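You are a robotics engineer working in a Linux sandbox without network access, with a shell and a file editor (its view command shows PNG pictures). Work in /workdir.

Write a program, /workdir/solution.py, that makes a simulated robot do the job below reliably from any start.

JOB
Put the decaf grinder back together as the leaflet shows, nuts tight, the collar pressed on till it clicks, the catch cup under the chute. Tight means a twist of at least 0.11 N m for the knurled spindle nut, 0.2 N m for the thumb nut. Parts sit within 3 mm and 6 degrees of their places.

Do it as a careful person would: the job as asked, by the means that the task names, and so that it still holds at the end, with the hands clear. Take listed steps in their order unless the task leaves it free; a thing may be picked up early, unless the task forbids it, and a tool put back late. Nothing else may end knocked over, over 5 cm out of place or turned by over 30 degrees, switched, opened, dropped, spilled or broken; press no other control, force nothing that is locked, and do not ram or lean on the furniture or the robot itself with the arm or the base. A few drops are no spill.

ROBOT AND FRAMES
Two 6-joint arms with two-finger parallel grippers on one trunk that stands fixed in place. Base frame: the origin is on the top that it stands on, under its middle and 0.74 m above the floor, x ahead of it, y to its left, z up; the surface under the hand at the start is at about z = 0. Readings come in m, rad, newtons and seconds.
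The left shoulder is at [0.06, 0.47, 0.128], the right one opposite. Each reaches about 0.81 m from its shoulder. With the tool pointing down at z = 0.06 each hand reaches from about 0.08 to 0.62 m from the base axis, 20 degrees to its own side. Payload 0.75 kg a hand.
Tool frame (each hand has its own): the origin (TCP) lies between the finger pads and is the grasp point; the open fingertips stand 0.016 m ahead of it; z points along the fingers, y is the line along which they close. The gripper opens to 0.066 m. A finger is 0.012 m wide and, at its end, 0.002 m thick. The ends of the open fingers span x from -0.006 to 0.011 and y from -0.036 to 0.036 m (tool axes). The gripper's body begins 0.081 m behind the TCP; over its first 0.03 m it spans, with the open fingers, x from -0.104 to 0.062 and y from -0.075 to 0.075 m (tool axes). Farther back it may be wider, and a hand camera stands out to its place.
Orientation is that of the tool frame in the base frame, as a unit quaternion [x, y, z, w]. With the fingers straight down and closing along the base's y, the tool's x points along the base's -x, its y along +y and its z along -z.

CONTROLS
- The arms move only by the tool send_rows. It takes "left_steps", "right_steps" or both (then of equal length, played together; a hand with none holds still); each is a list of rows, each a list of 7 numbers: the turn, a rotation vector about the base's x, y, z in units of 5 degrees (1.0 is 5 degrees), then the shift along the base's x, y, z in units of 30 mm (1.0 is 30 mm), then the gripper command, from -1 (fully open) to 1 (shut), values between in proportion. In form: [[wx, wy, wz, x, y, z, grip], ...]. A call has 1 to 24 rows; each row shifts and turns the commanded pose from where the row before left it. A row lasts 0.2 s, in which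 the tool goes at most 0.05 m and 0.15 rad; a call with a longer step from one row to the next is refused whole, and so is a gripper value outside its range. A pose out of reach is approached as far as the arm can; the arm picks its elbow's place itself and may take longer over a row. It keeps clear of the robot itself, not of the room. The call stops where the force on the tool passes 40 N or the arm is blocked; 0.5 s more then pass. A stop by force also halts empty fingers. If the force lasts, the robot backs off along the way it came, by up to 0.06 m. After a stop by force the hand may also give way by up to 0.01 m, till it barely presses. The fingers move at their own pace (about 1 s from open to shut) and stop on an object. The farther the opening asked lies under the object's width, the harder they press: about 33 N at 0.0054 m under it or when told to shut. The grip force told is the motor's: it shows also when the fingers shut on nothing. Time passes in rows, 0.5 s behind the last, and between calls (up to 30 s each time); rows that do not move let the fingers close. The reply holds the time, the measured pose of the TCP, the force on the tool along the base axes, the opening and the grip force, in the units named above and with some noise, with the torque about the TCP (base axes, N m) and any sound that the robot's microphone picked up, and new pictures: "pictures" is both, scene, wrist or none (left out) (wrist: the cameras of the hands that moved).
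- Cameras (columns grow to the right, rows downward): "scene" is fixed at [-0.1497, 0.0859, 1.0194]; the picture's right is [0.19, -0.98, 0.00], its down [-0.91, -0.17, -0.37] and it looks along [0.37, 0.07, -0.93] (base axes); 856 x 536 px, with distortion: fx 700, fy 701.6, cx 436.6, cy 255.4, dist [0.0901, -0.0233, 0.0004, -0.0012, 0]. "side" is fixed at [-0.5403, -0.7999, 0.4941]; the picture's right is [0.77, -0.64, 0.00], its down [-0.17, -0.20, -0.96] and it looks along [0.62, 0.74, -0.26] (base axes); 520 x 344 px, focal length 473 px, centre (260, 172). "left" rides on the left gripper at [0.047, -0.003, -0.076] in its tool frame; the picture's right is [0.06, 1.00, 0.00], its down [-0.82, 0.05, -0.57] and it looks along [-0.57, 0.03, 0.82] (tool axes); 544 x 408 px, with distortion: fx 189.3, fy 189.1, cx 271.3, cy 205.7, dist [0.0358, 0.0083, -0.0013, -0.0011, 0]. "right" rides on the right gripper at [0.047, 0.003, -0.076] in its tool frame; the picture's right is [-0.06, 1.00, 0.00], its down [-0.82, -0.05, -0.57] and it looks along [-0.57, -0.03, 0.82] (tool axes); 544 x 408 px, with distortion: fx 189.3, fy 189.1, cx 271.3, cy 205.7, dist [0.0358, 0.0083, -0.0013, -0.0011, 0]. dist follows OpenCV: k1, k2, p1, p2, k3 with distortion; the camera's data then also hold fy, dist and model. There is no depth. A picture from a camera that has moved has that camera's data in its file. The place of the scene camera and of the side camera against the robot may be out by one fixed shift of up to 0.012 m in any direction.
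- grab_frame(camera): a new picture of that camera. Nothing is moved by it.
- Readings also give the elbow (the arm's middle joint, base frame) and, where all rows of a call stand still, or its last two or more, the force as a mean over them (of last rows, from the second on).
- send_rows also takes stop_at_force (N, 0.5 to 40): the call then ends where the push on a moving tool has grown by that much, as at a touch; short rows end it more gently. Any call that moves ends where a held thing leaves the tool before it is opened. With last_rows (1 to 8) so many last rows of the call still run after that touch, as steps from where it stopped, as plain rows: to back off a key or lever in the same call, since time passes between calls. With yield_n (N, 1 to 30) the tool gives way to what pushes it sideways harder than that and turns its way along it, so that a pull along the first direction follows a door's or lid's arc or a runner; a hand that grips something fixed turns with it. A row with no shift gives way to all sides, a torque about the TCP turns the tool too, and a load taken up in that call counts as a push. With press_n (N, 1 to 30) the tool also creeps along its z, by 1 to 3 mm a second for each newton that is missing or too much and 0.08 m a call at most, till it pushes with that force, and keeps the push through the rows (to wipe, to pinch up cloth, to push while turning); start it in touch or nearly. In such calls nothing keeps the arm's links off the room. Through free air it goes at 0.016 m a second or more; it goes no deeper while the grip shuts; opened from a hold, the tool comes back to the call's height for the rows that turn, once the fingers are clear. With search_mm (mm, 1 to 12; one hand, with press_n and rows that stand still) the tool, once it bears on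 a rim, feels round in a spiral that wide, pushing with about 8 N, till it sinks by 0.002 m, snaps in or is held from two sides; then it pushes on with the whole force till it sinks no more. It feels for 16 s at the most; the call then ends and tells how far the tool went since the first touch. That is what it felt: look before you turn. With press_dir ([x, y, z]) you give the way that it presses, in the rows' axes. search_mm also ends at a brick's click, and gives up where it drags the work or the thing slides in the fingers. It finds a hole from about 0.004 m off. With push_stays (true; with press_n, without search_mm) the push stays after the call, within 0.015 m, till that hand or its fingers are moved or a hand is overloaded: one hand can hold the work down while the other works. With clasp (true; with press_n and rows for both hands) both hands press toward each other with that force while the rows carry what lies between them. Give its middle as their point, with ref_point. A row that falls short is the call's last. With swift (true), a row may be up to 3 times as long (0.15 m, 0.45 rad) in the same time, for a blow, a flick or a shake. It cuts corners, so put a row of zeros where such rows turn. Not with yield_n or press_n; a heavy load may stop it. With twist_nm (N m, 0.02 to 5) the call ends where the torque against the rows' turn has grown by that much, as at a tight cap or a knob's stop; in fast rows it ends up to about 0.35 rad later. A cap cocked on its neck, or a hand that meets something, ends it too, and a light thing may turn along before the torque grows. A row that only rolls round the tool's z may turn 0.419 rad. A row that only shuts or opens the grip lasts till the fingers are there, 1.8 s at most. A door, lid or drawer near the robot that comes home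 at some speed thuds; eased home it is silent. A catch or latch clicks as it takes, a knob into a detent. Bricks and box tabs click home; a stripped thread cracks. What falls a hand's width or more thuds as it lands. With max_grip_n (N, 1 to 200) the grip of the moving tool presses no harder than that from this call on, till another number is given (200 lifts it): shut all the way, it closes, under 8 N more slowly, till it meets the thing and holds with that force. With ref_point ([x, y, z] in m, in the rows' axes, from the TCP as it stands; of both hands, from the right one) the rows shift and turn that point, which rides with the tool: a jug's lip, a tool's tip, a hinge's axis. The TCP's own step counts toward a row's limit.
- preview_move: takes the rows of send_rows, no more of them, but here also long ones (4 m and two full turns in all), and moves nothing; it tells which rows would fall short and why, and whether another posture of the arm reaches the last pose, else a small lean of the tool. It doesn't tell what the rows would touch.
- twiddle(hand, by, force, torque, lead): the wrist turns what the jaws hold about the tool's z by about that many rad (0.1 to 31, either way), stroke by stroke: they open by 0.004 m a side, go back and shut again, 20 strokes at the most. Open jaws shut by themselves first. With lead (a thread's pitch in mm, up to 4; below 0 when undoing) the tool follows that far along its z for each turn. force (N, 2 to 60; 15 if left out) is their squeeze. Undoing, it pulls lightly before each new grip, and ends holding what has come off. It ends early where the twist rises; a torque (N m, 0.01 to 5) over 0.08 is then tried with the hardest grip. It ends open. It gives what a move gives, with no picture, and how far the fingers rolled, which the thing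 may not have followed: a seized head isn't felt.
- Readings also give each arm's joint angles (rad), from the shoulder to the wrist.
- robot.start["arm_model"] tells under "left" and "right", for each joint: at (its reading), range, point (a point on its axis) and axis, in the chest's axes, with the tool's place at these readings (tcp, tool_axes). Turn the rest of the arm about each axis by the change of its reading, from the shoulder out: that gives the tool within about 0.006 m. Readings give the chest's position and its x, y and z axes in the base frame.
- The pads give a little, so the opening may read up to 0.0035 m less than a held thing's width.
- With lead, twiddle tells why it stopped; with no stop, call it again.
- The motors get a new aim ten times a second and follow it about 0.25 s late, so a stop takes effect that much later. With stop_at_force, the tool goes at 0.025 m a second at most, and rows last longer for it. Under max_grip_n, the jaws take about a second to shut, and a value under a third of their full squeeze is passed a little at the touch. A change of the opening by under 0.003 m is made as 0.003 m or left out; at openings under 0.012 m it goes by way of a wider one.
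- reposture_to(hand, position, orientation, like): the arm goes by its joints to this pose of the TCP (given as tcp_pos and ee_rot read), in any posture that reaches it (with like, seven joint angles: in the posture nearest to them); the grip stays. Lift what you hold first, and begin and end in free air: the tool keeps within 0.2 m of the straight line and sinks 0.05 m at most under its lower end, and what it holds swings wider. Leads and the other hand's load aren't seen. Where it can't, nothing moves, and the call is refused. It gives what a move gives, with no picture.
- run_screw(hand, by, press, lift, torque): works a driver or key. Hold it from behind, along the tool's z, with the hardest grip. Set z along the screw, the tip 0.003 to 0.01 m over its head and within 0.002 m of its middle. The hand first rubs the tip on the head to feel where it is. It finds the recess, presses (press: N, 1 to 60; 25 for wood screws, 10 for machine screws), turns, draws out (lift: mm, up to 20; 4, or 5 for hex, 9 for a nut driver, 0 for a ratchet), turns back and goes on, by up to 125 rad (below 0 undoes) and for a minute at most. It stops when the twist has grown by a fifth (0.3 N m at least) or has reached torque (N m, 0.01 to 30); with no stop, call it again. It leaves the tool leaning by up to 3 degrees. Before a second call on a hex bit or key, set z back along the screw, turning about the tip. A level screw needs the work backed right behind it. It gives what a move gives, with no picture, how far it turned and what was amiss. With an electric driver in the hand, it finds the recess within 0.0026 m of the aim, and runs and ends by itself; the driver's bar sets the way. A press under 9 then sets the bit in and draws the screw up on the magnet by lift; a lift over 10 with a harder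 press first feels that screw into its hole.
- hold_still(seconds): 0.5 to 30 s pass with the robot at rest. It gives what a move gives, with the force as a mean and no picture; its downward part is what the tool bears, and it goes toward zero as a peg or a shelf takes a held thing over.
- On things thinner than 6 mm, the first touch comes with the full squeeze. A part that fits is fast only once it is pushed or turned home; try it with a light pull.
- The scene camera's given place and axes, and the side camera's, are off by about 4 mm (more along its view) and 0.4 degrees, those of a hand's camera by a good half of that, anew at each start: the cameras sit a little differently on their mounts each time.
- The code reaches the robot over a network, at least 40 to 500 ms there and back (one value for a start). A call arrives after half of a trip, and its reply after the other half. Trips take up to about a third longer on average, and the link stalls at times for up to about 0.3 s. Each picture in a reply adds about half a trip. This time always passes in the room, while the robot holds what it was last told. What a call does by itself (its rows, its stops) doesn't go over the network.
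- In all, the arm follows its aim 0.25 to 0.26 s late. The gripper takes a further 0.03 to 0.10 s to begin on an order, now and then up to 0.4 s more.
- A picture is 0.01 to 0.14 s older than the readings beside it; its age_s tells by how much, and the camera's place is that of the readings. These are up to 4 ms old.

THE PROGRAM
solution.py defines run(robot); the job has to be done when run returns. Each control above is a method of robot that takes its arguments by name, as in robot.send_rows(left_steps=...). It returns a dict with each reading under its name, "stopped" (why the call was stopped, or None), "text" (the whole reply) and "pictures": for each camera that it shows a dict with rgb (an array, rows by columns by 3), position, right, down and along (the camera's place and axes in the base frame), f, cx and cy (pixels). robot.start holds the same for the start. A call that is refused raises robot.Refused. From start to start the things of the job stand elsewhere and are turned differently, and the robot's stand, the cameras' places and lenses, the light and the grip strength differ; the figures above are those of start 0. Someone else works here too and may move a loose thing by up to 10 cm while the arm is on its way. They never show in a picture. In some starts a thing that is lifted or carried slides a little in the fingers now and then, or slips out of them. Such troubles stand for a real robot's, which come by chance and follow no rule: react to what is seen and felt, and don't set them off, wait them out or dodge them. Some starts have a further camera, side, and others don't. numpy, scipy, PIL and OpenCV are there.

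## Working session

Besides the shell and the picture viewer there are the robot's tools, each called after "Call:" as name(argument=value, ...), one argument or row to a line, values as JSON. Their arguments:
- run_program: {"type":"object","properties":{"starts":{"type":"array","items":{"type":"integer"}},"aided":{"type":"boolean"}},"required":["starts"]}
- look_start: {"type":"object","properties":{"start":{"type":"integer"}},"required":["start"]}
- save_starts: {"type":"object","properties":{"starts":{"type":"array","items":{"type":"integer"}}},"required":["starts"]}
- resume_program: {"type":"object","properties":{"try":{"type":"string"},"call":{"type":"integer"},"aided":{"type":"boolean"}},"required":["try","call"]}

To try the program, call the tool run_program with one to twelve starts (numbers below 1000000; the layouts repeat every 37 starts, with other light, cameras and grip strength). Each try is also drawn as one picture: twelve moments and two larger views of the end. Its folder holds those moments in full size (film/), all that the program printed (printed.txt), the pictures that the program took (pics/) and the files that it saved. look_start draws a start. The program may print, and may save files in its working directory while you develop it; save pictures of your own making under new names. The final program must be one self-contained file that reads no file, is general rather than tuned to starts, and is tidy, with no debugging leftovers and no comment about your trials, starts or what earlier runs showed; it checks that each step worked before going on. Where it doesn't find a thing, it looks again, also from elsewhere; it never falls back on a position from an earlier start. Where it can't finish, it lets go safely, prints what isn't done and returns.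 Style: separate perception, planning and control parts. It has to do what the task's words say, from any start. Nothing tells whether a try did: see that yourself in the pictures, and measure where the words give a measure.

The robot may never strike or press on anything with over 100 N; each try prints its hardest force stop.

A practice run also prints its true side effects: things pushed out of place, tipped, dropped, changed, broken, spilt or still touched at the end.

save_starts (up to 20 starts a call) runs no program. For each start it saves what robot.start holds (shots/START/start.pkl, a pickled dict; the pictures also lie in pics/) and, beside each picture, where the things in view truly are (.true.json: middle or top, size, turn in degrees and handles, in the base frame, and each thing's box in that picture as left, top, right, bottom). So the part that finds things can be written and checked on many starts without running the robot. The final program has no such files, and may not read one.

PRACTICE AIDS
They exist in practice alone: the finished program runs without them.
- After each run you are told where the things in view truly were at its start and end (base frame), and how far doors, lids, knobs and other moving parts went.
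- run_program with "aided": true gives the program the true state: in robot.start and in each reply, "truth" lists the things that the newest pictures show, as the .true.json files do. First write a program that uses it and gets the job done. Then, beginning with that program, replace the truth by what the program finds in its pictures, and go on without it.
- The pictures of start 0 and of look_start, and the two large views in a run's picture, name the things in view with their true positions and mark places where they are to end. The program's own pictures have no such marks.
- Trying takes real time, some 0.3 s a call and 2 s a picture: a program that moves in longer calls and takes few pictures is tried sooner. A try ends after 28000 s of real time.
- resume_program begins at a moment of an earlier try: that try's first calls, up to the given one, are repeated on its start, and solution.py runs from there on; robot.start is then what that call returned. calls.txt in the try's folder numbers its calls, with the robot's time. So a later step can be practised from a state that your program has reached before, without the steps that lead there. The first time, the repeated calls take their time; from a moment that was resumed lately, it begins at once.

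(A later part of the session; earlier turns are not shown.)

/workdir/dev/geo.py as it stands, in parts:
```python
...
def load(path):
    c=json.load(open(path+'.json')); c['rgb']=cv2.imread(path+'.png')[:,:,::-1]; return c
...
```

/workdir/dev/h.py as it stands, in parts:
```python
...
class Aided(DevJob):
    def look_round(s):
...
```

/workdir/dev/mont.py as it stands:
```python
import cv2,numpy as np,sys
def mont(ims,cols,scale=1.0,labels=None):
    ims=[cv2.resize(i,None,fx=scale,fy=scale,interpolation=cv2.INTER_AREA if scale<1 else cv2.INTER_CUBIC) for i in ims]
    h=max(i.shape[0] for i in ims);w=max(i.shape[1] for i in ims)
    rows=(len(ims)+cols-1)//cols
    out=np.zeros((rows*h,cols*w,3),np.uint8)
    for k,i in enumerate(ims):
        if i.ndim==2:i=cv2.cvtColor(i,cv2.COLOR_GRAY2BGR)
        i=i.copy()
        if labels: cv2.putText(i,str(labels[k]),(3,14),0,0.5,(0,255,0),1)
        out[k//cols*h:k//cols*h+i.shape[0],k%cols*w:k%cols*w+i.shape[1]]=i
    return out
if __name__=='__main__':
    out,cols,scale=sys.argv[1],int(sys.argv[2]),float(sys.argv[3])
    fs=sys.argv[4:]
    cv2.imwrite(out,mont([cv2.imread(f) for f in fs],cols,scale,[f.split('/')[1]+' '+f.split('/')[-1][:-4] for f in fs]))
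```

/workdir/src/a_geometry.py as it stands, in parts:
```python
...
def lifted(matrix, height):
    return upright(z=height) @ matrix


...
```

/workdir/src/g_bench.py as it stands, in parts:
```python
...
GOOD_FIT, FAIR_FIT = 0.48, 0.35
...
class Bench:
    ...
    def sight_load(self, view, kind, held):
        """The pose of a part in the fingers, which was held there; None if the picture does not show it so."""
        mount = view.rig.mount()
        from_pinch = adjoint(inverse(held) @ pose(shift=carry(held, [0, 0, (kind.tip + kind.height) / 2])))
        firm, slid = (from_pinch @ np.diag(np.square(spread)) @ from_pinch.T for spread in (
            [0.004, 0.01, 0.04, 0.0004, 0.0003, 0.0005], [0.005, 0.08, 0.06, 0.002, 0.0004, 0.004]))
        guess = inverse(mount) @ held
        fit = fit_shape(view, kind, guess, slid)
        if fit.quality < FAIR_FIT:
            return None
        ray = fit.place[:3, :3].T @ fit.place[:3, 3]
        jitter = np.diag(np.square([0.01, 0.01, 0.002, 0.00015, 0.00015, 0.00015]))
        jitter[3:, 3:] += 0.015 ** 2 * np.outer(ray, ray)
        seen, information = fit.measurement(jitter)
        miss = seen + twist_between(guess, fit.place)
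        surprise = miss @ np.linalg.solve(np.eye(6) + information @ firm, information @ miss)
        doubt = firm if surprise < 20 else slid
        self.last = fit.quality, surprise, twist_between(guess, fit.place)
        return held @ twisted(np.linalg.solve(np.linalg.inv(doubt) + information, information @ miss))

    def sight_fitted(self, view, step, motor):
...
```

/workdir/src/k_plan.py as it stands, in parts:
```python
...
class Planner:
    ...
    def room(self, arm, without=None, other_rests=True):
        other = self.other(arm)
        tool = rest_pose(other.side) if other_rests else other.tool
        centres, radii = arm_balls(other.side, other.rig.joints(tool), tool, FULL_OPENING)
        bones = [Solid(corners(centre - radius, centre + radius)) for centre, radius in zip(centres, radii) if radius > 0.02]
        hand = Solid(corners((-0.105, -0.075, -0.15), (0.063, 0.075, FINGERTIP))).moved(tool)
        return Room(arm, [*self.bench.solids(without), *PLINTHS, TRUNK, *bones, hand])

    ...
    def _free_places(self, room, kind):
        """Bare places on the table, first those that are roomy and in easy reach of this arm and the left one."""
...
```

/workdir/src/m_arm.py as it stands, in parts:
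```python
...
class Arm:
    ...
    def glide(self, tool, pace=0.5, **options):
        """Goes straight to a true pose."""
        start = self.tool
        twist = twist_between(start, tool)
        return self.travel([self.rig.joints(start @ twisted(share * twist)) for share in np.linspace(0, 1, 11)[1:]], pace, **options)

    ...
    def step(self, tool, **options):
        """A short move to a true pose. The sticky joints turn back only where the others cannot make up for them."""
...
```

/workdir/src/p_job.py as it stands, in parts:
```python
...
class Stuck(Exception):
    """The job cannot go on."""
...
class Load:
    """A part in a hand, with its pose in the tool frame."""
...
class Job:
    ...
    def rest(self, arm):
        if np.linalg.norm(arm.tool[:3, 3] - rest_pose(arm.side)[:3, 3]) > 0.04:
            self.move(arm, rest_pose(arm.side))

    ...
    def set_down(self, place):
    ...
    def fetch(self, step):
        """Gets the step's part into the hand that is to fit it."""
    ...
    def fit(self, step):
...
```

```bash
cd /workdir; cat src/p_job.py; cat dev/h.py dev/r.py dev/mk.sh
```

```text
# ======================================================================================================================
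# The job
# ======================================================================================================================

class Stuck(Exception):
    """The job cannot go on."""


class Mishap(Exception):
    """A try at a step has failed, and the step has to begin again."""


@dataclass
class Load:
    """A part in a hand, with its pose in the tool frame."""
    arm: Arm
    kind: Kind
    held: np.ndarray

    @property
    def place(self):
        return self.arm.tool @ self.held

    def tool_for(self, place):
        return place @ inverse(self.held)

    def points(self):
        return carry(self.held, np.concatenate([solid.points for solid in self.kind.solids]))


class Job:
    # Views of the motor that show how an arm differs from its readings: out, sideways, height, yaw and tilt.
    SURVEY_POSES = {"left": ((0.02, 0, 0.27, 0, 0), (0, 0.05, 0.22, -1.2, 0), (0.02, -0.05, 0.22, 1.2, 0),
                             (-0.08, 0, 0.22, 0, 0.35), (0.02, 0, 0.21, -2, -0.1), (-0.06, 0.06, 0.24, -0.6, -0.2)),
                    "right": ((-0.08, 0, 0.24, 0, 0), (-0.1, 0.08, 0.2, -0.8, 0), (-0.1, -0.08, 0.2, 0.8, 0.2),
                              (-0.16, 0, 0.16, 0, 0.3))}
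    NUDGES = [(0, 0), *circle(1.1 * MM, count=6)[:, :2], *circle(2.2 * MM, count=8)[:, :2]]

    def __init__(self, robot):
        self.robot = robot
        self.arms = {side: Arm(robot, side) for side in SIDES}
        self.bench = Bench()
        self.planner = Planner(self.bench, self.arms)
        self.surveyed = set()
        self.load = None

    # ---- moving about

    def move(self, arm, tool, without=None):
        """Takes an arm along a free route to a pose."""
        cargo = self.load.points() if self.load and self.load.arm is arm else None
        for _ in range(2):
            if not arm.anchored:
                arm.anchor()
            opening = max(arm.opening, (1 - arm.grip) * FULL_OPENING / 2)
            course = self.planner.room(arm, without, other_rests=False).route(tool, opening, cargo)
            if course is None:
                raise Mishap(f"the {arm.side} arm has no free route")
            if not arm.travel(course):
                return
            arm.glide(lifted(arm.tool, 0.03))
        raise Mishap(f"the {arm.side} arm is held up")

    def rest(self, arm):
        if np.linalg.norm(arm.tool[:3, 3] - rest_pose(arm.side)[:3, 3]) > 0.04:
            self.move(arm, rest_pose(arm.side))

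    def go(self, arm, tool, without=None):
        self.rest(self.planner.other(arm))
        self.move(arm, tool, without)

    def survey(self, arm):
        """Looks at the motor from several poses, to learn where this hand truly is."""
        self.surveyed.add(arm)
        centre = carry(self.bench.motor.pose(), [0, 0.015, 0])
        ahead = heading(centre - SHOULDER[arm.side])
        arm.grip, sightings = -1.0, 0
        for number, (out, sideways, height, yaw, tilt) in enumerate(self.SURVEY_POSES[arm.side]):
            place = carry(upright(*centre[:2], yaw=ahead), [out, sideways, height])
            tool = self.planner.lookout(self.planner.room(arm), place, ahead + yaw, tilt)
            if tool is not None:
                self.go(arm, tool)
                view = arm.view()
                if number < 2:
                    self.bench.sight_fingers(view, arm.opening)
                sightings += self.bench.sight_motor(view) is not None
        if sightings < 2:
            raise Stuck(f"the {arm.side} camera does not find the motor")

    # ---- taking parts up and setting them down

    def choose(self, step, thing):
        for plan in self.planner.plans(step, thing)[:25]:
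            if plan.arm not in self.surveyed:
                self.survey(plan.arm)
            tool = grasp_pose(thing.kind, thing.spot.pose(), plan.yaw, plan.tilt)
            if plan.arm.can_reach([withdrawn(tool, rise(thing.kind)), tool]):
                return plan
        raise Stuck(f"no hand can get at the {thing.kind.name}")

    def approach(self, step, thing):
        """Brings a hand over a part and measures it there. Returns the plan for taking it."""
        kind = thing.kind
        for _ in range(3):
            plan = self.choose(step, thing)
            arm, before = plan.arm, thing.spot.value.copy()
            arm.grip = 1 - 2 * open_width(kind) / FULL_OPENING
            self.go(arm, withdrawn(grasp_pose(kind, thing.spot.pose(), plan.yaw, plan.tilt), rise(kind)))
            if not self.bench.sight_thing(arm.view(), thing):
                raise Mishap(f"the {kind.name} is not where it was seen")
            turn = wrapped(thing.spot.value[2] - before[2], kind.period) if kind.period else 0.0
            plan.yaw += turn
            tool = grasp_pose(kind, thing.spot.pose(), plan.yaw, plan.tilt)
            if abs(turn) < 0.15 and self.planner.room(arm, thing).cost([tool], open_width(kind)) < np.inf:
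                return plan
        raise Mishap(f"there is no room to take the {kind.name}")

    def pick(self, plan, thing):
        arm, kind = plan.arm, thing.kind

        def grasp():
            return grasp_pose(kind, thing.spot.pose(), plan.yaw, plan.tilt)

        arm.glide(withdrawn(grasp(), rise(kind) - 0.02))
        if not self.bench.sight_thing(arm.view(), thing):
            raise Mishap(f"the {kind.name} is not where it was seen")
        if kind is SWEEPER:
            plan.yaw += wrapped(thing.spot.value[2] - plan.yaw, kind.period)
        arm.sink_to(withdrawn(grasp(), rise(kind) - 0.026), tolerance=0.0015, slack=0.003)
        if kind.height - kind.tip > 0.015:
            arm.glide(withdrawn(grasp(), 0.006), pace=0.3)
        if arm.sink_to(grasp(), tolerance=0.0008, slack=0.001) < 0.002:
            arm.open_to(0.0)
        held = inverse(arm.tool) @ thing.spot.pose()
        if not -0.005 < arm.opening - kind.width < 0.003:
            arm.open_to(open_width(kind))
            arm.glide(withdrawn(arm.tool, rise(kind)))
            raise Mishap(f"the fingers did not get hold of the {kind.name}")
        held = pose((held[1, 2] / held[2, 2], 0, 0)) @ held
        held[1, 3] = 0.0
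        self.bench.things.remove(thing)
        self.load = Load(arm, kind, held)
        arm.glide(withdrawn(lifted(arm.tool, 0.008), 0.022))
        self.check_load()

    def check_load(self):
        """Looks how the part lies in the fingers. Returns the view."""
        load = self.load
        view = load.arm.view()
        if load.arm.opening < 0.4 * load.kind.width:
            self.load = None
            raise Mishap(f"the {load.kind.name} has slipped out of the fingers")
        held = self.bench.sight_load(view, load.kind, load.held)
        if held is not None:
            load.held = held
        view.screens += [(solid, inverse(load.arm.rig.mount()) @ load.held) for solid in load.kind.solids]
        return view

    def let_go(self, height):
        """Opens the fingers, and draws the hand up till they are this far above where they were."""
        arm, kind = self.load.arm, self.load.kind
        arm.open_to(release_width(kind))
        self.load = None
        arm.glide(withdrawn(arm.tool, height))

    def set_down(self, place):
        load = self.load
        cost, turn = self.planner.placing(self.planner.room(load.arm), load.kind, load.held, [lifted(place, HOVER), place])
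        if cost == np.inf:
            raise Stuck(f"there is no way to set the {load.kind.name} down")
        place = place @ upright(yaw=turn)
        self.go(load.arm, load.tool_for(lifted(place, HOVER)))
        self.check_load()
        load.arm.sink_to(load.tool_for(lifted(place, 0.005)), tolerance=0.002, slack=0.002)
        load.arm.feel(load.tool_for(lifted(place, -0.012)), give=0.002)
        self.bench.things.append(Thing(load.kind, Spot(*load.place[:2, 3], heading(load.place[:, 0]))))
        self.let_go(rise(load.kind))

    def fetch(self, step):
        """Gets the step's part into the hand that is to fit it."""
        for _ in range(3):
            thing = self.find(step)
            plan = self.approach(step, thing)
            self.pick(plan, thing)
            if plan.relay is None:
                return plan
            self.set_down(plan.relay)
        raise Stuck(f"the {step.kind.name} cannot be brought into reach")

    # ---- fitting parts

    def motor_near(self, view, step):
        """The motor's upright pose, such that the step's place is where this view has it."""
        seen = self.bench.sight_motor(view)
        if seen is None:
            return self.bench.motor.pose()
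        entry = step.at(step.entry)
        return upright(*carry(seen, entry[:3, 3]), heading(seen[:, 0])) @ inverse(entry)

    def present(self, step):
        """Holds the part over its place. Returns the motor's pose as seen from there, and the part's turn."""
        load = self.load
        cost, turn = self.planner.fitting(self.planner.room(load.arm), step, load.held)
        if cost == np.inf:
            raise Mishap(f"the {step.kind.name} cannot be fitted as it is held")
        turn = upright(yaw=turn)
        self.go(load.arm, load.tool_for(self.bench.motor.pose() @ step.path()[0] @ turn))
        self.bench.motor_touched()
        return self.motor_near(self.check_load(), step), turn

    def insert(self, step, motor, turn, goal):
        """Lowers the part till its foot is at the height goal, and tries beside the place where it meets a rim."""
        load, arm = self.load, self.load.arm
        for number, nudge in enumerate(self.NUDGES):
            def tool_at(height):
                return load.tool_for(motor @ upright(*nudge) @ step.at(height) @ turn)

            if number % 5 == 0:
                arm.glide(tool_at(step.entry + 0.009), pace=0.3)
                motor = self.motor_near(self.check_load(), step)
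            arm.sink_to(tool_at(step.entry + 0.003))
            free = arm.feel(tool_at(max(step.entry - 0.008, goal - 0.006)))
            if free and step.entry - goal > 0.02:
                arm.glide(tool_at(goal + 0.006), pace=0.25, learn=False)
            if free:
                arm.feel(tool_at(goal - 0.008))
            if (inverse(motor) @ load.place)[2, 3] < goal + min(0.003, (step.entry - goal) / 2 + 0.0015):
                return motor
            arm.glide(tool_at(step.entry + 0.006), pace=0.25)
        raise Mishap(f"the {step.kind.name} does not go into its place")

    def stroke(self, arm, step, tilt, yaws, **options):
        """Turns the hand about the nut's post, on through the yaws."""
        if not tilt:
            return arm.roll(arm.joints[5] + wrapped(yaws[-1] - heading(-arm.tool[:3, 0]) - (yaws[-1] - yaws[0])) + yaws[-1] - yaws[0], **options)
        post = upright(*carry(self.bench.motor.pose(), [*step.place, 0])[:2])
        tool, now = arm.tool, heading(-arm.tool[:3, 0])
        return arm.follow([arm.rig.joints(post @ upright(yaw=yaw - now) @ inverse(post) @ tool) for yaw in yaws], learn=False, **options)

    def screw(self, step, tilt):
        """Runs a nut down its post, stroke by stroke, and tightens it. The hand holds it on the post at first."""
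        arm, kind = self.load.arm, step.kind
        room = self.planner.room(arm)
        yaws = self.planner.arc(room, step, tilt)
        needed = 2 * np.pi * (step.start - step.seat) / step.PITCH
        turned, idle = 0.0, 0.06
        for count in range(40):
            now = heading(-arm.tool[:3, 0])
            rest = yaws[np.argmin(np.abs(wrapped(np.array(yaws) - now))):]
            before = arm.joints[5]
            stopped = self.stroke(arm, step, tilt, rest, twist_nm=0.1)
            turned += before - arm.joints[5]
            self.note("stroke", step, turned=turned, twist=arm.twist, stopped=stopped)
            if stopped:
                now, twists = heading(-arm.tool[:3, 0]), []
                rest = np.array(yaws[np.argmin(np.abs(wrapped(np.array(yaws) - now))):])
                for yaw in np.arange(rest[0] - 0.05, max(rest[-1], rest[0] - 1.3), -0.05):
                    self.stroke(arm, step, tilt, [yaw + 0.05, yaw])
                    twists.append(-arm.twist - idle)
                    if twists[-1] > 1.7 * step.twist:
                        break
                self.note("wring", step, twists=np.array(twists))
                if twists and max(twists) > 1.1 * step.twist and (len(twists) > 20 or twists[-1] > 1.7 * step.twist):
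                    return
            if turned > needed + 15:
                break
            arm.open_to(release_width(kind))
            if count % 3 == 0:
                self.bench.motor_touched()
                motor = self.motor_near(arm.view(), step)
            self.stroke(arm, step, tilt, rest[::-1] + yaws[::-1][len(rest):] if not stopped else [y for y in yaws[::-1] if y > yaw])
            arm.sink_to(grasp_pose(kind, motor @ step.at(step.seat + step.LIFT), yaws[0], tilt), tolerance=0.0009, slack=0.0018, tries=5)
            arm.open_to(0.0)
            if abs(arm.opening - kind.width) > 0.004:
                raise Mishap(f"the {kind.name} is not on its post")
        raise Mishap(f"the {kind.name} does not get tight")

    def press(self, step, motor, turn):
        """Presses the part till it clicks."""
        load, arm = self.load, self.load.arm
        arm.sounds.clear()
        for depth in np.arange(0.002, 0.03, 0.0015):
            if depth == 0.002:
                top = (inverse(motor) @ load.place)[2, 3]
            stopped = arm.step(load.tool_for(motor @ step.at(top - depth) @ turn), learn=False)
            self.note("press", step, depth=depth, force=arm.force, foot=(inverse(motor) @ load.place)[2, 3], sounds=arm.sounds)
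            if arm.sounds or stopped or arm.force[2] > 35:
                break

    def slide(self, step, motor, turn):
        load, arm = self.load, self.load.arm
        _, outside, home = (motor @ place @ turn for place in step.path())
        arm.sink_to(load.tool_for(outside), slack=0.001)
        arm.feel(load.tool_for(pose(shift=0.012 * motor[:3, 1]) @ home), stride=0.003, give=0.004)
        arm.feel(lifted(arm.tool, -0.005), stride=0.001, give=0.001)

    def fit(self, step):
        plan = self.fetch(step)
        arm = plan.arm
        motor, turn = self.present(step)
        if isinstance(step, Sliding):
            self.slide(step, motor, turn)
        elif isinstance(step, Screwing):
            self.insert(step, motor, turn, step.start)
            self.note("inserted", step)
            self.screw(step, plan.tilt)
        else:
            motor = self.insert(step, motor, turn, step.seat + (0.006 if isinstance(step, Clicking) else 0))
            if isinstance(step, Clicking):
                self.press(step, motor, turn)
        self.note("home", step)
        self.let_go(step.kind.height - step.kind.tip + 0.012)
        self.bench.fitted.append(step)
        self.bench.shape.bare_posts = [post for post in self.bench.shape.bare_posts if gap(post, step.place) > 0.01]
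        self.bench.motor_touched()
        view = arm.view()
        self.note("fitted", step, off=self.bench.sight_fitted(view, step, self.motor_near(view, step)), quality=self.bench.last)

    def prepare(self):
        for side in SIDES[::-1]:
            self.rest(self.arms[side])
        self.look_round()
        self.survey(self.arms["left"])

    def do(self):
        self.prepare()
        for step in STEPS:
            self.fit(step)
        for arm in self.arms.values():
            self.rest(arm)

# ---- dev harness
import pickle,time,traceback,inspect
np.set_printoptions(precision=2,suppress=True,linewidth=200)
BYNAME={k.name:k for k in KINDS}
class Log:
    def __init__(s,robot,start):
        s.r=robot;s.start=start;s.Refused=robot.Refused;s.truth={};s.n=0;s.trace=[];s.note(start);s.keys=set(start)
    def note(s,r):
        for n in {t['name'] for t in r.get('truth') or []}: s.truth[n]=[dict(t,call=s.n) for t in r['truth'] if t['name']==n]
    def __getattr__(s,k):
        def f(**kw):
            r=getattr(s.r,k)(**kw);s.n+=1;s.note(r);s.last=r
            s.trace.append((s.n,k,kw,{a:b for a,b in r.items() if a not in('pictures','text','truth')}))
            if k=='preview_move' and 'every row is in reach' not in r['text']: print('   preview:',r['text'][:200].replace('\n',' '))
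            if k=='send_rows':
                new={a:r[a] for a in set(r)-s.keys if 'mean force' not in a and 'allow' not in a}
                if new or r['stopped'] and 'torque' not in r['stopped']: print('   call',s.n,new,r['stopped'])
            return r
        return f
class DevJob(Job):
    def __init__(s,robot,start=None):
        s.r=Log(robot,start or robot.start);super().__init__(s.r);s.rec=[];s.t0=time.time();s.marks={};s.hook()
    def hook(s):
        for a in s.arms.values():
            def f(course,a=a,**k):
                q0=a.joints;r=Arm.follow(a,course,**k)
                s.r.trace[-1][3]['lag']=dict(side=a.side,q0=q0,q=a.joints,aim=a.aim,way=a.way.copy(),goal=course[-1],ok=k.get('learn',True) and a.anchored and not r,by=inspect.stack(0)[1].function);return r
            def v(a=a):
                w=Arm.view(a);s.keep(a.side,inspect.stack(0)[1].function,w.posture,a.opening,a.rig.value.copy());return w
            a.follow=f;a.view=v
    def keep(s,cam,tag,q,opening=None,rig=None):
        s.rec.append(dict(tag=tag+' '+(s.load.kind.name if s.load else getattr(s,'now','')),hand=cam,pic=s.r.last['pictures'][cam],q=q,opening=opening,truth=dict(s.r.truth),rig=rig,call=s.r.n,
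            held=s.load and s.load.held.copy(),arms={h:(a.joints,a.opening) for h,a in s.arms.items()},fitted=len(s.bench.fitted)))
    def tru(s,kind,near):
        L=s.r.truth.get(kind.name)
        if not L:return ''
        t=min(L,key=lambda t:gap(t['centre'],near));m=s.r.truth['grinder motor'][0]
        loc=carry(inverse(upright(*m['centre'][:2],0,np.radians(m['yaw']))),t['centre'])*1000
        return f"true local {loc[:2].round(1)} z {t['foot_top_z']} tilt {t['tilt']} yaw {t['yaw']} (age {s.r.n-t['call']})"
    def note(s,what,step,**k):
        x=''
        if what in('home','inserted','fitted','wring'):
            if what!='fitted' and s.r.truth: s.load.arm.view()
            x=s.tru(step.kind,carry(s.bench.motor.pose(),[*step.place,0]))
            if what in('home','inserted'): x+=f" believed {(inverse(s.bench.motor.pose())@s.load.place)[:3,3]*1000} F {s.load.arm.force}"
        print(f'  {s.r.n} {what}',{a:(b*1000 if a in('off','foot','depth') and b is not None else b).round(2) if isinstance(b,(np.ndarray,np.floating)) else b for a,b in k.items()} or '',x)
    def check_load(s):
        s.bench.last=None;h=s.load.held;v=super().check_load();l=s.bench.last
        print(f'  {s.r.n} load',l and (round(l[0],2),round(l[1],1),l[2]*1000),'->',twist_between(h,s.load.held)*1000,s.load.arm.opening);return v
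    def pick(s,plan,thing):
        print(f'  {s.r.n} plan',plan.arm.side,f'cost {plan.cost:.1f} yaw {plan.yaw:.2f} tilt {plan.tilt}',None if plan.relay is None else plan.relay[:2,3],'at',thing.spot.value*1000,[t['centre'] for t in s.r.truth.get(thing.kind.name,[])]);super().pick(plan,thing)
    def fit(s,step):
        s.now=step.kind.name;print(f'== {step.kind.name} call {s.r.n} real {time.time()-s.t0:.0f}s');s.mark(STEPS.index(step));super().fit(step)
    def mark(s,i):
        n=s.r.n;a=s.arms['left'];s.marks[i]=(n,pickle.dumps(dict(rigs={h:a.rig.value for h,a in s.arms.items()},lag={h:(a.lag.state,a.lag.doubt) for h,a in s.arms.items()},motor=s.bench.motor.value,leaflet=s.bench.leaflet,
            things=[(t.kind.name,t.spot.value) for t in s.bench.things],surveyed=[a.side for a in s.surveyed],grip={h:a.grip for h,a in s.arms.items()})))
    def restore(s,O,i):
        for h,a in s.arms.items():
            a.rig.value=O['rigs'][h].copy();a.lag.state,a.lag.doubt=O['lag'][h];a.grip=O['grip'][h]
            if h in O['surveyed']: a.rig.guess=a.rig.value.copy();a.rig.spread=a.rig.spread*.05;s.surveyed.add(a)
        b=s.bench;b.motor=Spot(*O['motor'],.001,.005);b.leaflet=O['leaflet'];b.things=[Thing(BYNAME[n],Spot(*v)) for n,v in O['things']];b.fitted=list(STEPS[:i])
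        b.shape.bare_posts=[p for p in b.shape.bare_posts if all(gap(p,t.place)>.01 for t in b.fitted)];s.r.keys|=set(s.r.start)
    def save(s):
        pickle.dump(dict(rec=s.rec,trace=s.r.trace,marks=s.marks,spot=s.bench.motor and s.bench.motor.value,rigs={h:a.rig.value for h,a in s.arms.items()}),open('rec.pkl','wb'));print('calls',s.r.n,f'real {time.time()-s.t0:.0f}s')
class Aided(DevJob):
    def look_round(s):
        s.r.grab_frame(camera='scene');s.keep('scene','scene',None);rng=np.random.default_rng(s.r.n);b=s.bench;b.things=[]
        for n,L in s.r.truth.items():
            for t in L:
                c=np.array(t['centre'][:2])+rng.normal(0,.002,2);y=np.radians(t['yaw'])
                if n=='grinder motor': b.motor=b.motor or Spot(*c,y+rng.normal(0,.01))
                elif n=='grinder leaflet': b.leaflet=upright(*c,0,y)@upright(y=-.0965)
                elif n in BYNAME and t['foot_top_z'][0]<.005 and c[1]>-.4: b.things.append(Thing(BYNAME[n],Spot(*c,y if n!='sweeper' else 0)))
        b.clutter=[Solid(corners((.17,-.7,0),(.5,-.35,.12)))]
    def find(s,step):
        for k in range(2):
            c=[t for t in s.bench.things if t.kind is step.kind]
            if c: return min(c,key=lambda t:gap(t.spot.value,SHOULDER['left']))
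            s.look_round()
        raise Stuck('not found')
def dev_run(robot,cls,old=None,i=0,steps=None):
    st=None
    if old:
        O=pickle.loads(pickle.load(open(f'/workdir/runs/{old}/rec.pkl','rb'))['marks'][i][1])
        st=robot.send_rows(left_steps=[[0]*6+[O['grip']['left']]],right_steps=[[0]*6+[O['grip']['right']]],pictures='both')
    j=cls(robot,st)
    try:
        if old:
            j.restore(O,i)
            for step in STEPS[i:steps]: j.fit(step)
        else: j.do()
    except Exception: print(traceback.format_exc()[-700:])
    finally: j.save()
def run(robot): dev_run(robot,Aided)
#!/bin/bash
# mk.sh [dev files...] : builds solution.py
cd /workdir; cat src/[a-y]_*.py > solution.py; for f in "$@"; do cat $f >> solution.py; done; python3 -m py_compile solution.py && rm -rf __pycache__
```

View /workdir/start0/pics/000_scene.png

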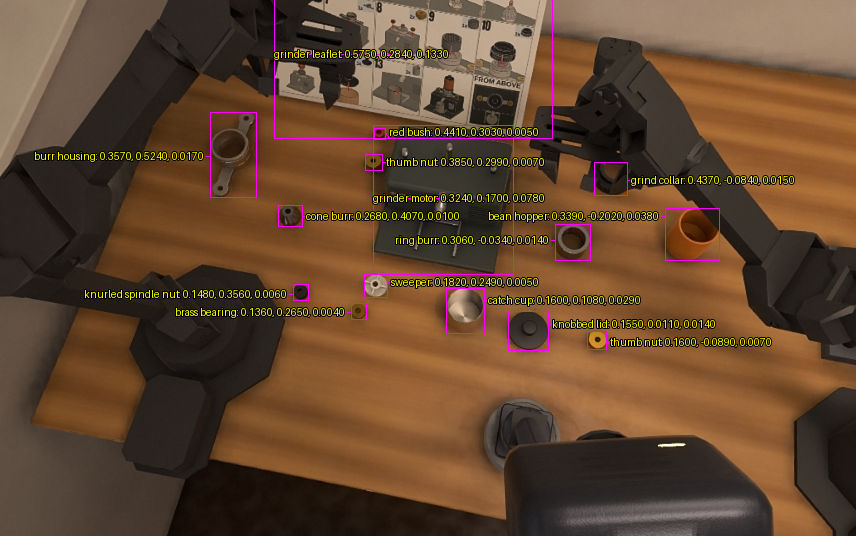

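```bash
cd /workdir; cat runs/023_start0/printed.txt | cut -c1-220; ls runs; ls runs/023_start0; cat dev/show.py dev/tr.py dev/p1.py dev/lib.py
```

```text
== brass bearing call 17 real 17s
  20 plan left cost 1.2 yaw -0.79 tilt 0.0 None at [138.82 268.22  87.27] [[0.136, 0.265, 0.004]]
  32 load (np.float32(0.73), np.float64(9.9), array([-48.79, -41.67,  -0.02,  -0.42,   0.16,   2.3 ])) -> [-5.81 -5.43 -0.   -0.13 -0.08  0.29] 0.0207
  34 load (np.float32(0.8), np.float64(7.6), array([-37.91, -30.89,  -0.33,  -0.63,   0.7 ,   2.42])) -> [-5.84 -4.58 -0.2  -0.2   0.2   0.14] 0.0207
  36 load (np.float32(0.77), np.float64(2.7), array([-13.81, -10.86,  -0.89,  -0.56,   0.52,   1.98])) -> [-2.9  -2.09 -0.36 -0.11  0.02  0.17] 0.0207
  70 home  true local [ 0. 32.] z [0.1, 0.108] tilt 0 yaw -13.0 (age 0) believed [ 0.67 31.73 99.56] F [ 2.5 -3.4 15.5]
  73 fitted {'off': array([-1.28, -0.52,  4.4 ]), 'quality': np.float32(0.62)} true local [ 0. 32.] z [0.1, 0.108] tilt 0 yaw -13.0 (age 0)
== sweeper call 73 real 61s
lution.py", line 1612, in do
    self.fit(step)
    ~~~~~~~~^^^^^^
  File "solution.py", line 1668, in fit
    s.now=step.kind.name;print(f'== {step.kind.name} call {s.r.n} real {time.time()-s.t0:.0f}s');s.mark(STEPS.index(step));super().fit(step)
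                                                                                                                           ~~~~~~~~~~~^^^^^^
  File "solution.py", line 1582, in fit
    plan = self.fetch(step)
  File "solution.py", line 1467, in fetch
    plan = self.approach(step, thing)
  File "solution.py", line 1394, in approach
    raise Mishap(f"the {kind.name} is not where it was seen")
<run_path>.Mishap: the sweeper is not where it was seen

calls 76 real 66s
003_start0
004_start0
005_start0
005_start12
005_start32
005_start9
006_start0
007_start0
008_start0
008_start32
009_start32
010_start32
011_start0
012_start0
013_start0
014_start0
015_start0
016_start0
017_start0
018_start0
019_start0
020_start0
021_start0
022_start0
023_start0
calls.txt
film
film.png
pics
printed.txt
rec.pkl
solution.py
from lib import *
import re
run,pat=sys.argv[1:3];size=int(sys.argv[3]) if len(sys.argv)>3 else 130;px=int(sys.argv[4]) if len(sys.argv)>4 else 300
D=pickle.load(open(f'/workdir/runs/{run}/rec.pkl','rb'))['rec'];ims=[];L=[]
for i,r in enumerate(D):
    if re.search(pat,r['tag']): ims.append(zoom(bright(r['pic']['rgb'],.6),272,165 if size<400 else 204,size,px)[0]);L.append(f"{i} {r['tag']}")
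cv2.imwrite('/workdir/dev/v/a.png',mont(ims,max(1,1600//px),1,L))
from lib import *
run=sys.argv[1];a,b=map(int,sys.argv[2:4]);h=sys.argv[4] if len(sys.argv)>4 else 'left'
D=pickle.load(open(f'/workdir/runs/{run}/rec.pkl','rb'));rig=ArmRig(h);rig.value=D['rigs'][h];M=inverse(upright(*D['spot'][:2],yaw=D['spot'][2]))
for n,k,kw,r in D['trace']:
    if a<=n<=b and h+'_tcp_pos' in r:
        q=backward(h,pose(Rotation.from_quat(r[h+'_ee_rot']).as_rotvec(),r[h+'_tcp_pos']));T=M@rig.tool(q)
        rows=np.array(kw.get(h+'_steps',[[0]*7]))
        print(n,k,len(rows),'cmd',rows[:,3:6].sum(0)*30,'local',T[:3,3]*1000,'axis',(T[:2,2]*1000).round(),'F',r[h+'_wrist_force'],'open',r[h+'_opening'],r['stopped'] or '')
from lib import *
def truth_of(s):
    T=[]
    for f in sorted(glob.glob(f'/workdir/shots/{s}/pics/*.true.json')):
        for t in json.load(open(f))['things']:
            if not any(t['name']==u['name'] and t['centre']==u['centre'] for u in T):T.append(t)
    return T
class Fake:
    def __init__(s,side): s.side=side;s.rig=ArmRig(side);s.opening=.066;s.park()
    def park(s):
        a=.0 if s.side=='left' else .6;s.joints=s.rig.joints(pointing_down(SHOULDER[s.side]*[1,1,0]+[.2*np.cos(a),.2*np.sin(a),.27],a))
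    @property
    def tool(s): return s.rig.tool(s.joints)
def bench_of(T):
    b=Bench()
    for t in T:
        y=np.radians(t['yaw']);c=t['centre']
        if t['name']=='grinder motor': b.motor=Spot(*c[:2],y)
        elif t['name']=='grinder leaflet': b.leaflet=upright(*c[:2],0,y)@upright(y=-.0965)
        elif t['name'] in BYNAME and c[1]>-.4: b.things.append(Thing(BYNAME[t['name']],Spot(*c[:2],y)))
    return b
if __name__=='__main__':
  for s in (map(int,sys.argv[1:]) if sys.argv[1:] else range(37)):
    T=truth_of(s);b=bench_of(T);arms={h:Fake(h) for h in SIDES};P=Planner(b,arms);out=[];t0=time.time()
    for st in STEPS:
        c=[t for t in b.things if t.kind is st.kind]
        if not c: out.append('?');b.fitted.append(st);continue
        th=c[0];txt=''
        for k in range(2):
            pl=P.plans(st,th)
            if not pl: txt+=f'NONE({st.kind.name}{th.spot.value[:2]})';break
            p=pl[0];txt+=f"{p.arm.side[0]}{p.cost:.0f}"+(f"t{p.tilt*10:.0f}" if p.tilt else '')
            if p.relay is None:break
            txt+='>';th.spot=Spot(*p.relay[:2,3],th.spot.value[2])
        out.append(txt);b.things.remove(th);b.fitted.append(st)
    print(s,b.motor.value[:2],round(np.degrees(b.motor.value[2])),' '.join(out),f'{time.time()-t0:.0f}s',flush=True)
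"""dev: loads the source parts into one namespace + helpers"""
import glob,pickle,json,time,sys
sys.path.insert(0,'/workdir/dev')
for f in sorted(glob.glob('/workdir/src/[a-y]_*.py')): exec(compile(open(f).read(),f,'exec'))
from mont import mont
from geo import bright,zoom,things
np.set_printoptions(precision=2,suppress=True,linewidth=200)
BYNAME={k.name:k for k in KINDS}
def given(c):
    T=np.eye(4);R=np.array([c['right'],c['down'],c['along']],float).T;u,_,v=np.linalg.svd(R);T[:3,:3]=u@v;T[:3,3]=c['position'];return T
def oldview(r,rig):
    h=r['hand'];T=given(r['pic'])@inverse(camera_mount(h));T[:3,3]=r['read'][h+'_tcp_pos']
    v=View(r['pic'],rig,backward(h,T));v.opening=r['read'][h+'_opening'];v.rgb=r['pic']['rgb'];return v
def screen(v): v.screens=[(FINGER_SOLID,inverse(v.rig.mount())@f) for f in finger_poses(v.opening)]
def dots(v,items,k=2,g=0.6):
    im=cv2.resize(bright(v.rgb,g),None,fx=k,fy=k,interpolation=cv2.INTER_CUBIC)
    for it in items:
        px=it if isinstance(it,np.ndarray) else Outline(v,*it).pixels
        for u in px: cv2.circle(im,tuple(np.round(((u+.5)*k-.5)*8).astype(int)),7,(0,255,0),-1,cv2.LINE_AA,3)
    return im
```

```bash
cd /workdir; python3 - <<'E'
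import re
p='src/p_job.py';s=open(p).read()
s=s.replace('''    def fit(self, step):
        plan = self.fetch(step)''','''    def fit(self, step):
        for _ in range(5):
            try:
                return self.attempt(step)
            except Mishap as mishap:
                print(f"Trying again: {mishap}.")
            if self.load:
                self.load.arm.glide(lifted(self.load.arm.tool, 0.03))
                self.set_down(self.planner._free_places(self.planner.room(self.load.arm), step.kind)[0])
            for arm in self.arms.values():
                self.rest(arm)
            self.look_round()
        raise Stuck(f"the {step.kind.name} could not be fitted")

    def attempt(self, step):
        plan = self.fetch(step)''')
s=s.replace('''    kind: Kind
    held: np.ndarray

''','''    kind: Kind
    taken: np.ndarray
    held: np.ndarray

''')
s=s.replace("self.load = Load(arm, kind, held)","self.load = Load(arm, kind, held, held)")
s=s.replace('''        held = self.bench.sight_load(view, load.kind, load.held)
        if held is not None:
            load.held = held
''','''        held, slid = self.bench.sight_load(view, load.kind, load.taken)
        if held is not None:
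            load.held = held
            if slid:
                load.taken = held
''')
open(p,'w').write(s)
p='src/g_bench.py';s=open(p).read()
s=s.replace('''        if fit.quality < FAIR_FIT:
            return None
        ray''','''        if fit.quality < FAIR_FIT:
            return None, False
        ray''')
s=s.replace("information, information @ miss))\n","information, information @ miss)), doubt is slid\n")
open(p,'w').write(s)
E
grep -n "doubt is slid" src/g_bench.py; python3 dev/tr.py 023_start0 33 72; dev/mk.sh dev/h.py dev/r.py
```

```text
87:        return held @ twisted(np.linalg.solve(np.linalg.inv(doubt) + information, information @ miss)), doubt is slid
33 send_rows 12 cmd [218.04 -91.59 150.37] local [  4.7   32.42 199.81] axis [-0. -5.] F [-8.1, 6.6, -4.9] open 0.0207 
35 send_rows 6 cmd [  1.64   2.48 -22.36] local [  1.77  35.53 182.23] axis [-13.  -8.] F [1.3, -1.4, 4.4] open 0.0207 
37 send_rows 4 cmd [-3.02 -2.91 -4.53] local [  3.45  33.61 177.72] axis [-13.  -8.] F [1.4, -0.8, 4.8] open 0.0207 
38 send_rows 3 cmd [ 1.87  1.76 -2.09] local [  2.62  34.51 175.69] axis [-12. -12.] F [0.8, -1.3, 3.9] open 0.0207 
39 send_rows 3 cmd [-0.71 -0.67 -1.84] local [  2.52  34.41 173.51] axis [-19. -12.] F [-0.6, 0.9, 1.5] open 0.0207 
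40 send_rows 3 cmd [ 0.75  0.77 -1.43] local [  3.2   33.9  171.56] axis [-21. -17.] F [-0.6, -0.8, 2.7] open 0.0207 
41 send_rows 3 cmd [-1.39  1.22 13.04] local [  2.79  34.2  171.07] axis [-16. -15.] F [6.7, -8.0, 1.2] open 0.0207 
42 send_rows 3 cmd [ 0.7   0.59 -2.03] local [  2.57  34.29 170.99] axis [ -8. -12.] F [3.5, -4.5, -0.5] open 0.0207 
43 send_rows 4 cmd [ 0.57 -3.69 -0.58] local [  2.14  34.22 177.61] axis [-16. -11.] F [-8.0, 8.4, -4.4] open 0.0207 
44 send_rows 3 cmd [ 1.03 -3.63 -2.46] local [  5.09  35.58 178.02] axis [-12.  -8.] F [-4.5, 5.3, -1.2] open 0.0207 
45 send_rows 3 cmd [-2.46  2.22 -3.99] local [  4.84  34.18 174.28] axis [-15. -13.] F [2.3, -2.5, 3.9] open 0.0207 
46 send_rows 3 cmd [-0.17  3.1  -0.26] local [  3.71  33.1  173.52] axis [-21. -21.] F [-2.7, 1.7, -0.6] open 0.0207 
47 send_rows 3 cmd [ 0.94  0.43 15.66] local [  3.43  33.91 175.58] axis [-18. -14.] F [6.1, -6.1, 0.9] open 0.0207 
48 send_rows 3 cmd [-0.44 -0.86  0.07] local [  3.44  34.3  176.81] axis [-13. -10.] F [7.6, -7.2, 0.8] open 0.0207 
49 send_rows 3 cmd [  1.61  -1.68 -15.51] local [  4.43  34.78 174.37] axis [-13. -14.] F [-2.7, 3.1, 0.3] open 0.0207 
50 send_rows 3 cmd [-2.53  0.9   0.19] local [  3.51  34.1  173.74] axis [-18. -19.] F [-2.7, 1.3, -0.9] open 0.0207 
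51 send_rows 3 cmd [ 0.04 -0.32 15.88] local [  3.64  34.2  176.09] axis [-14. -11.] F [5.8, -5.3, -0.3] open 0.0207 
52 send_rows 2 cmd [-0.17  0.17 -2.27] local [  4.66  34.28 176.22] axis [-10.  -7.] F [8.3, -7.9, 2.5] open 0.0207 
53 send_rows 3 cmd [  3.1    0.12 -16.81] local [  5.25  34.67 173.02] axis [-12.  -8.] F [-5.9, 4.3, 0.9] open 0.0207 
54 send_rows 3 cmd [-0.66 -0.7  -1.52] local [  5.23  34.87 172.9 ] axis [ -9. -10.] F [2.3, -3.2, 11.6] open 0.0207 
55 send_rows 4 cmd [ 0.03  1.19 27.68] local [  4.78  35.29 180.4 ] axis [-9. -9.] F [-1.2, 0.4, -6.3] open 0.0207 
56 send_rows 3 cmd [-0.35  1.86 -7.34] local [  3.67  35.6  178.53] axis [-12.  -6.] F [7.9, -7.3, 1.7] open 0.0207 
57 send_rows 3 cmd [ -0.77  -0.54 -15.87] local [  3.12  34.8  175.06] axis [-14. -16.] F [1.3, -1.0, 1.6] open 0.0207 
58 send_rows 3 cmd [ 0.51 -2.1  -2.84] local [  3.3   35.09 172.18] axis [-13. -14.] F [1.5, -1.5, 3.8] open 0.0207 
59 send_rows 2 cmd [ 0.05 -0.06 -1.64] local [  3.4   34.99 171.98] axis [-13. -14.] F [2.3, -1.2, 8.1] open 0.0207 
60 send_rows 2 cmd [ 0.11 -0.12 -2.38] local [  3.59  34.39 169.57] axis [-16. -15.] F [0.6, -0.6, 4.9] open 0.0207 
61 send_rows 2 cmd [ 1.64  1.47 -2.  ] local [  3.37  33.99 167.67] axis [-16. -15.] F [-0.5, -1.2, 4.5] open 0.0207 
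62 send_rows 2 cmd [ 0.08 -0.09 -2.  ] local [  3.16  33.98 166.17] axis [-16. -15.] F [-4.6, 2.6, 5.6] open 0.0207 
63 send_rows 2 cmd [ 0.03 -0.03 -0.69] local [  3.15  33.98 165.78] axis [-16. -15.] F [-2.7, 0.6, 6.2] open 0.0207 
64 send_rows 8 cmd [  0.17  -0.27 -41.01] local [  3.52  34.64 123.71] axis [-14. -16.] F [-1.2, -0.6, 5.7] open 0.0202 
65 send_rows 3 cmd [-2.01 -1.56 -1.68] local [  3.63  34.53 120.46] axis [-15. -11.] F [-0.7, 1.7, 2.8] open 0.0202 
66 send_rows 3 cmd [ 1.09  0.96 -1.97] local [  3.63  34.23 119.16] axis [-18. -12.] F [-0.2, 0.8, 4.5] open 0.0202 
67 send_rows 2 cmd [ 0.08 -0.01 -2.  ] local [  3.61  34.42 118.84] axis [-14. -14.] F [0.4, -1.8, 7.9] open 0.0202 
68 send_rows 2 cmd [ 0.64  0.57 -2.03] local [  3.6   34.71 118.13] axis [-13. -15.] F [-0.3, -1.5, 9.5] open 0.0201 
69 send_rows 2 cmd [-1.48 -1.57 -2.  ] local [  3.62  35.   116.97] axis [-10.  -9.] F [2.5, -3.4, 15.5] open 0.0201 
71 send_rows 1 cmd [0. 0. 0.] local [  5.5   33.17 115.93] axis [ -7. -13.] F [-2.2, -0.6, 9.2] open 0.0308 
72 send_rows 5 cmd [-0.07 -1.62 40.59] local [  5.6   33.26 135.7 ] axis [-13. -14.] F [0.4, -0.3, -5.5] open 0.0311 
```

```bash
cd /workdir; cat > dev/tr2.py <<'E'
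from lib import *
run=sys.argv[1];a,b=map(int,sys.argv[2:4])
D=pickle.load(open(f'/workdir/runs/{run}/rec.pkl','rb'))
np.set_printoptions(precision=1,suppress=True,linewidth=220)
for n,k,kw,r in D['trace']:
    if a<=n<=b and 'lag' in r:
        l=r['lag'];h=l['side']
        print(n,l['by'][:6],'want',(l['goal']-l['q0'])*1000,'got',(l['q']-l['q0'])*1000,'lead',(l['aim']-l['q'])*1000,''.join('-0+'[int(w)+1] for w in l['way']))
E
python3 dev/tr2.py 023_start0 33 72
```

```text
33 travel want [ -408.6   471.  -1110.4     1.3   642.3  -479.9] got [ -405.5   468.2 -1112.9     5.    642.3  -477.3] lead [-5.1 -9.8 -6.   0.4  2.1 -4.6] -+-++-
35 travel want [ -3.5  11.2  45.   -2.4 -44.8   0.1] got [ -6.8   9.8  45.6  -4.7 -45.3  -6.1] lead [-1.2 -8.8  8.5 -1.5 -8.3  1.9] -++---
37 step want [  4.    3.8  10.4   1.5 -10.6   7.6] got [  6.6   0.2  14.5  -0.2 -15.8   7.2] lead [ 0.2 -5.8  4.6  3.8 -3.2  5.9] ++++-+
38 step want [-2.6  4.3  1.6  1.7 -1.3  0.4] got [-4.4  3.   2.6  3.2 -2.4  1.5] lead [-1.9 -6.6  5.9  1.3 -4.9  4.6] -+++-+
39 step want [ 0.9  1.8  4.1 -1.5 -4.3 -2. ] got [ 2.4  3.1  2.9 -5.1 -2.  -8.1] lead [ 0.5 -8.7  7.6  1.3 -8.   2.1] +++---
40 step want [-1.3  0.   6.1  3.6 -7.8  6.3] got [ 0.9  5.  -0.6  2.3  1.1  7. ] lead [ -5.2 -13.7  13.1   3.6 -14.6   5. ] -+++-+
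41 step want [ -2.   -4.6  12.8   1.3 -16.2  -0.6] got [-2.3 -3.7  6.9  2.4 -8.4  4.4] lead [ -2.7 -45.5  12.4   1.2 -13.4   0.7] --++-+
42 step want [  0.5  -0.1  11.4  -1.1 -14.1  -4.8] got [ -2.1  -5.4   8.    3.4 -10.1  -7.1] lead [ -0.6 -39.2   9.8  -6.8  -9.6  -1.6] --+---
43 travel want [  2.8   1.4 -26.8  -4.5  30.1   2.7] got [  2.5  -0.5 -21.4  -6.7  26.4   5.8] lead [  2.3  -5.5 -13.4  -0.1   8.    2.7] ++--++
44 step want [ 2.2  5.6 -0.7  2.2 -4.7 -1.3] got [  2.4   7.3 -12.    0.5   0.2  -1.2] lead [ 1.9 -8.5  0.5  4.7 -9.5 -5.4] ++-+--
45 step want [-0.2  0.   8.9  1.8 -1.7 -0. ] got [ 1.   1.2 10.9  2.1 -6.4 -3.9] lead [ 0.8 -9.6  3.2  3.3 -1.8 -1.4] ++++--
46 step want [-1.2  0.   0.1 -0.3  2.4  3.9] got [-0.9  1.8  0.2  1.7  8.1  5.4] lead [ -3.3 -11.4   4.2   1.6   0.4   2.7] -+++++
47 step want [-0.4 -4.6  0.3 -2.  -6.6 -1.5] got [-0.5 -4.6 -0.4 -2.9 -2.4 -4.7] lead [ -3.  -44.6   5.    0.  -10.4  -2.7] --+---
48 step want [ 0.1 -0.1  0.7  0.9 -4.2  3.1] got [-0.6 -3.8  1.3 -0.1 -3.9  3.9] lead [ -2.4 -40.8   3.7   4.8  -8.    3.7] --++-+
49 step want [ 0.7  3.4  0.   1.  -1.1 -0.7] got [-0.7  6.5 -1.2  3.3 -2.3  3.4] lead [ -1.7 -10.5   4.8   1.9  -6.6   0.3] -+++-+
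50 step want [ 1.4  0.   0.1 -2.3  3.1 -4.1] got [-0.4  0.8  1.1  0.   4.6 -7.5] lead [  3.7 -11.3   3.3  -3.1   1.4  -1.4] +++-+-
51 step want [ 1.8 -3.9  0.  -2.3 -3.3  3.3] got [ 1.3 -5.5 -0.1 -2.7 -2.   1.6] lead [  3.3 -43.7   3.4  -1.3  -9.1   7. ] +-+--+
52 step want [-0.   0.   6.7  0.4 -7.8  1.2] got [ 1.6 -1.7  2.  -0.1 -6.7  1.5] lead [  1.7 -42.    8.9  -1.2  -9.4   5.7] +-+--+
53 step want [-1.5  4.2  7.9  0.5 -4.8 -0.1] got [ 0.9  5.3  3.2 -1.1 -6.   3.4] lead [-4.5 -9.6  9.  -0.1 -7.   2.3] -++--+
54 step want [-2.2  0.   9.8  1.6 -4.8 -3.3] got [-2.1 -0.4  1.   3.7 -1.9 -2.4] lead [ -2.3  -9.2  13.1   0.8 -11.2  -3.8] -+++--
55 travel want [  0.   -2.1 -15.3  -2.1  23.5  -0.6] got [ -1.5  -2.6 -21.4  -0.1  24.   -0.5] lead [ -0.9 -44.   -5.3  -3.5   1.4  -2.9] ----+-
56 step want [-0.9  0.  11.8 -2.  -8.2 -2.6] got [-0.3 -1.7  8.7 -4.4 -7.5 -0.2] lead [ -2.8 -42.3  10.4   0.2  -9.1  -5.2] --+---
57 step want [-0.7  3.8  1.9  2.4  0.8 -2.3] got [-1.9  4.   6.   5.1 -1.1 -8.8] lead [-1.2 -8.6  4.8  0.3  3.5  2.6] -++++-
58 step want [ 1.3  0.   6.7 -2.7 -8.2  6.4] got [  0.1   0.8   8.4  -0.5 -11.3   6. ] lead [ 3.9 -9.4  5.5 -4.3 -5.1  7.6] +++--+
59 step want [ 1.2  0.   3.7 -2.2 -3.7  0.4] got [ 0.3  0.1  0.6  0.  -0.7  0.3] lead [  3.6  -9.5  10.4  -4.4 -11.2   7.3] +++--+
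60 step want [ 0.9  0.8  8.5 -2.2 -9.7  0.1] got [ 1.9  1.7  5.7 -1.1 -4.9  1.7] lead [  1.8  -9.3  10.1  -3.3 -13.    5.6] +++--+
61 step want [ -0.9   0.4   7.8  -1.1 -11.   -1.6] got [ 0.3 -0.7  7.4  0.  -6.7  0.1] lead [ -3.7  -7.4   7.7  -3.3 -12.4  -3.1] -++---
62 step want [ -1.2   2.3   5.3  -1.1 -10.5  -1.6] got [-0.3  0.1  4.8 -0.  -5.  -0.5] lead [ -3.3  -6.3   7.8  -3.3 -13.6  -2.5] -++---
63 step want [-0.8  2.6  2.2 -1.1 -7.6 -1.1] got [ 0.   0.2  1.1  0.  -1.3 -0. ] lead [ -3.3  -6.1   8.4  -3.3 -14.5  -2.5] -++---
64 travel want [  -0.4   29.7  100.6   -1.  -133.1   -1. ] got [  -1.2   29.7   99.5    2.6 -129.8   -6.6] lead [ -1.7  -8.5   8.4  -5.8 -11.5   4.1] -++---
65 step want [ 1.5  0.4  6.2 -3.6 -8.9  6.3] got [  2.6   1.2   9.5  -4.9 -13.3  12.3] lead [ 1.7 -9.2  4.1 -0.9 -3.8  1.2] +++--+
66 step want [-1.2  1.2  0.8  1.3 -1.6 -6.1] got [ 1.   2.2  1.3 -1.1 -0.9  0.4] lead [-4.7 -9.4  6.8  4.3 -8.8 -7.9] -+++--
67 step want [-2.3  1.1  3.4  2.4 -6.7 -6.6] got [-2.1 -0.2  1.4  3.8 -2.5 -2.2] lead [ -2.7  -7.3   9.4   0.6 -12.3  -5.8] -+++--
68 step want [ -0.3   3.3   5.9  -1.4 -10.1  -4.5] got [-1.3  0.9  1.1  1.9 -2.6 -4.5] lead [ -1.5  -6.2  12.2  -5.4 -15.6  -1.4] -++---
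69 step want [  0.9   4.4   8.7  -3.2 -13.4  -0.1] got [  0.5  -1.9   6.8  -2.  -10.5   0.7] lead [  3.2  -2.2   9.3  -3.4 -11.   -2.2] +++---
72 travel want [ -0.2 -16.  -41.1  -0.1  57.1   0.3] got [  1.1 -12.9 -48.9  -2.9  66.9   3.5] lead [ -2.  -47.3   0.1   0.6  -7.5  -0.4] +---+-
```

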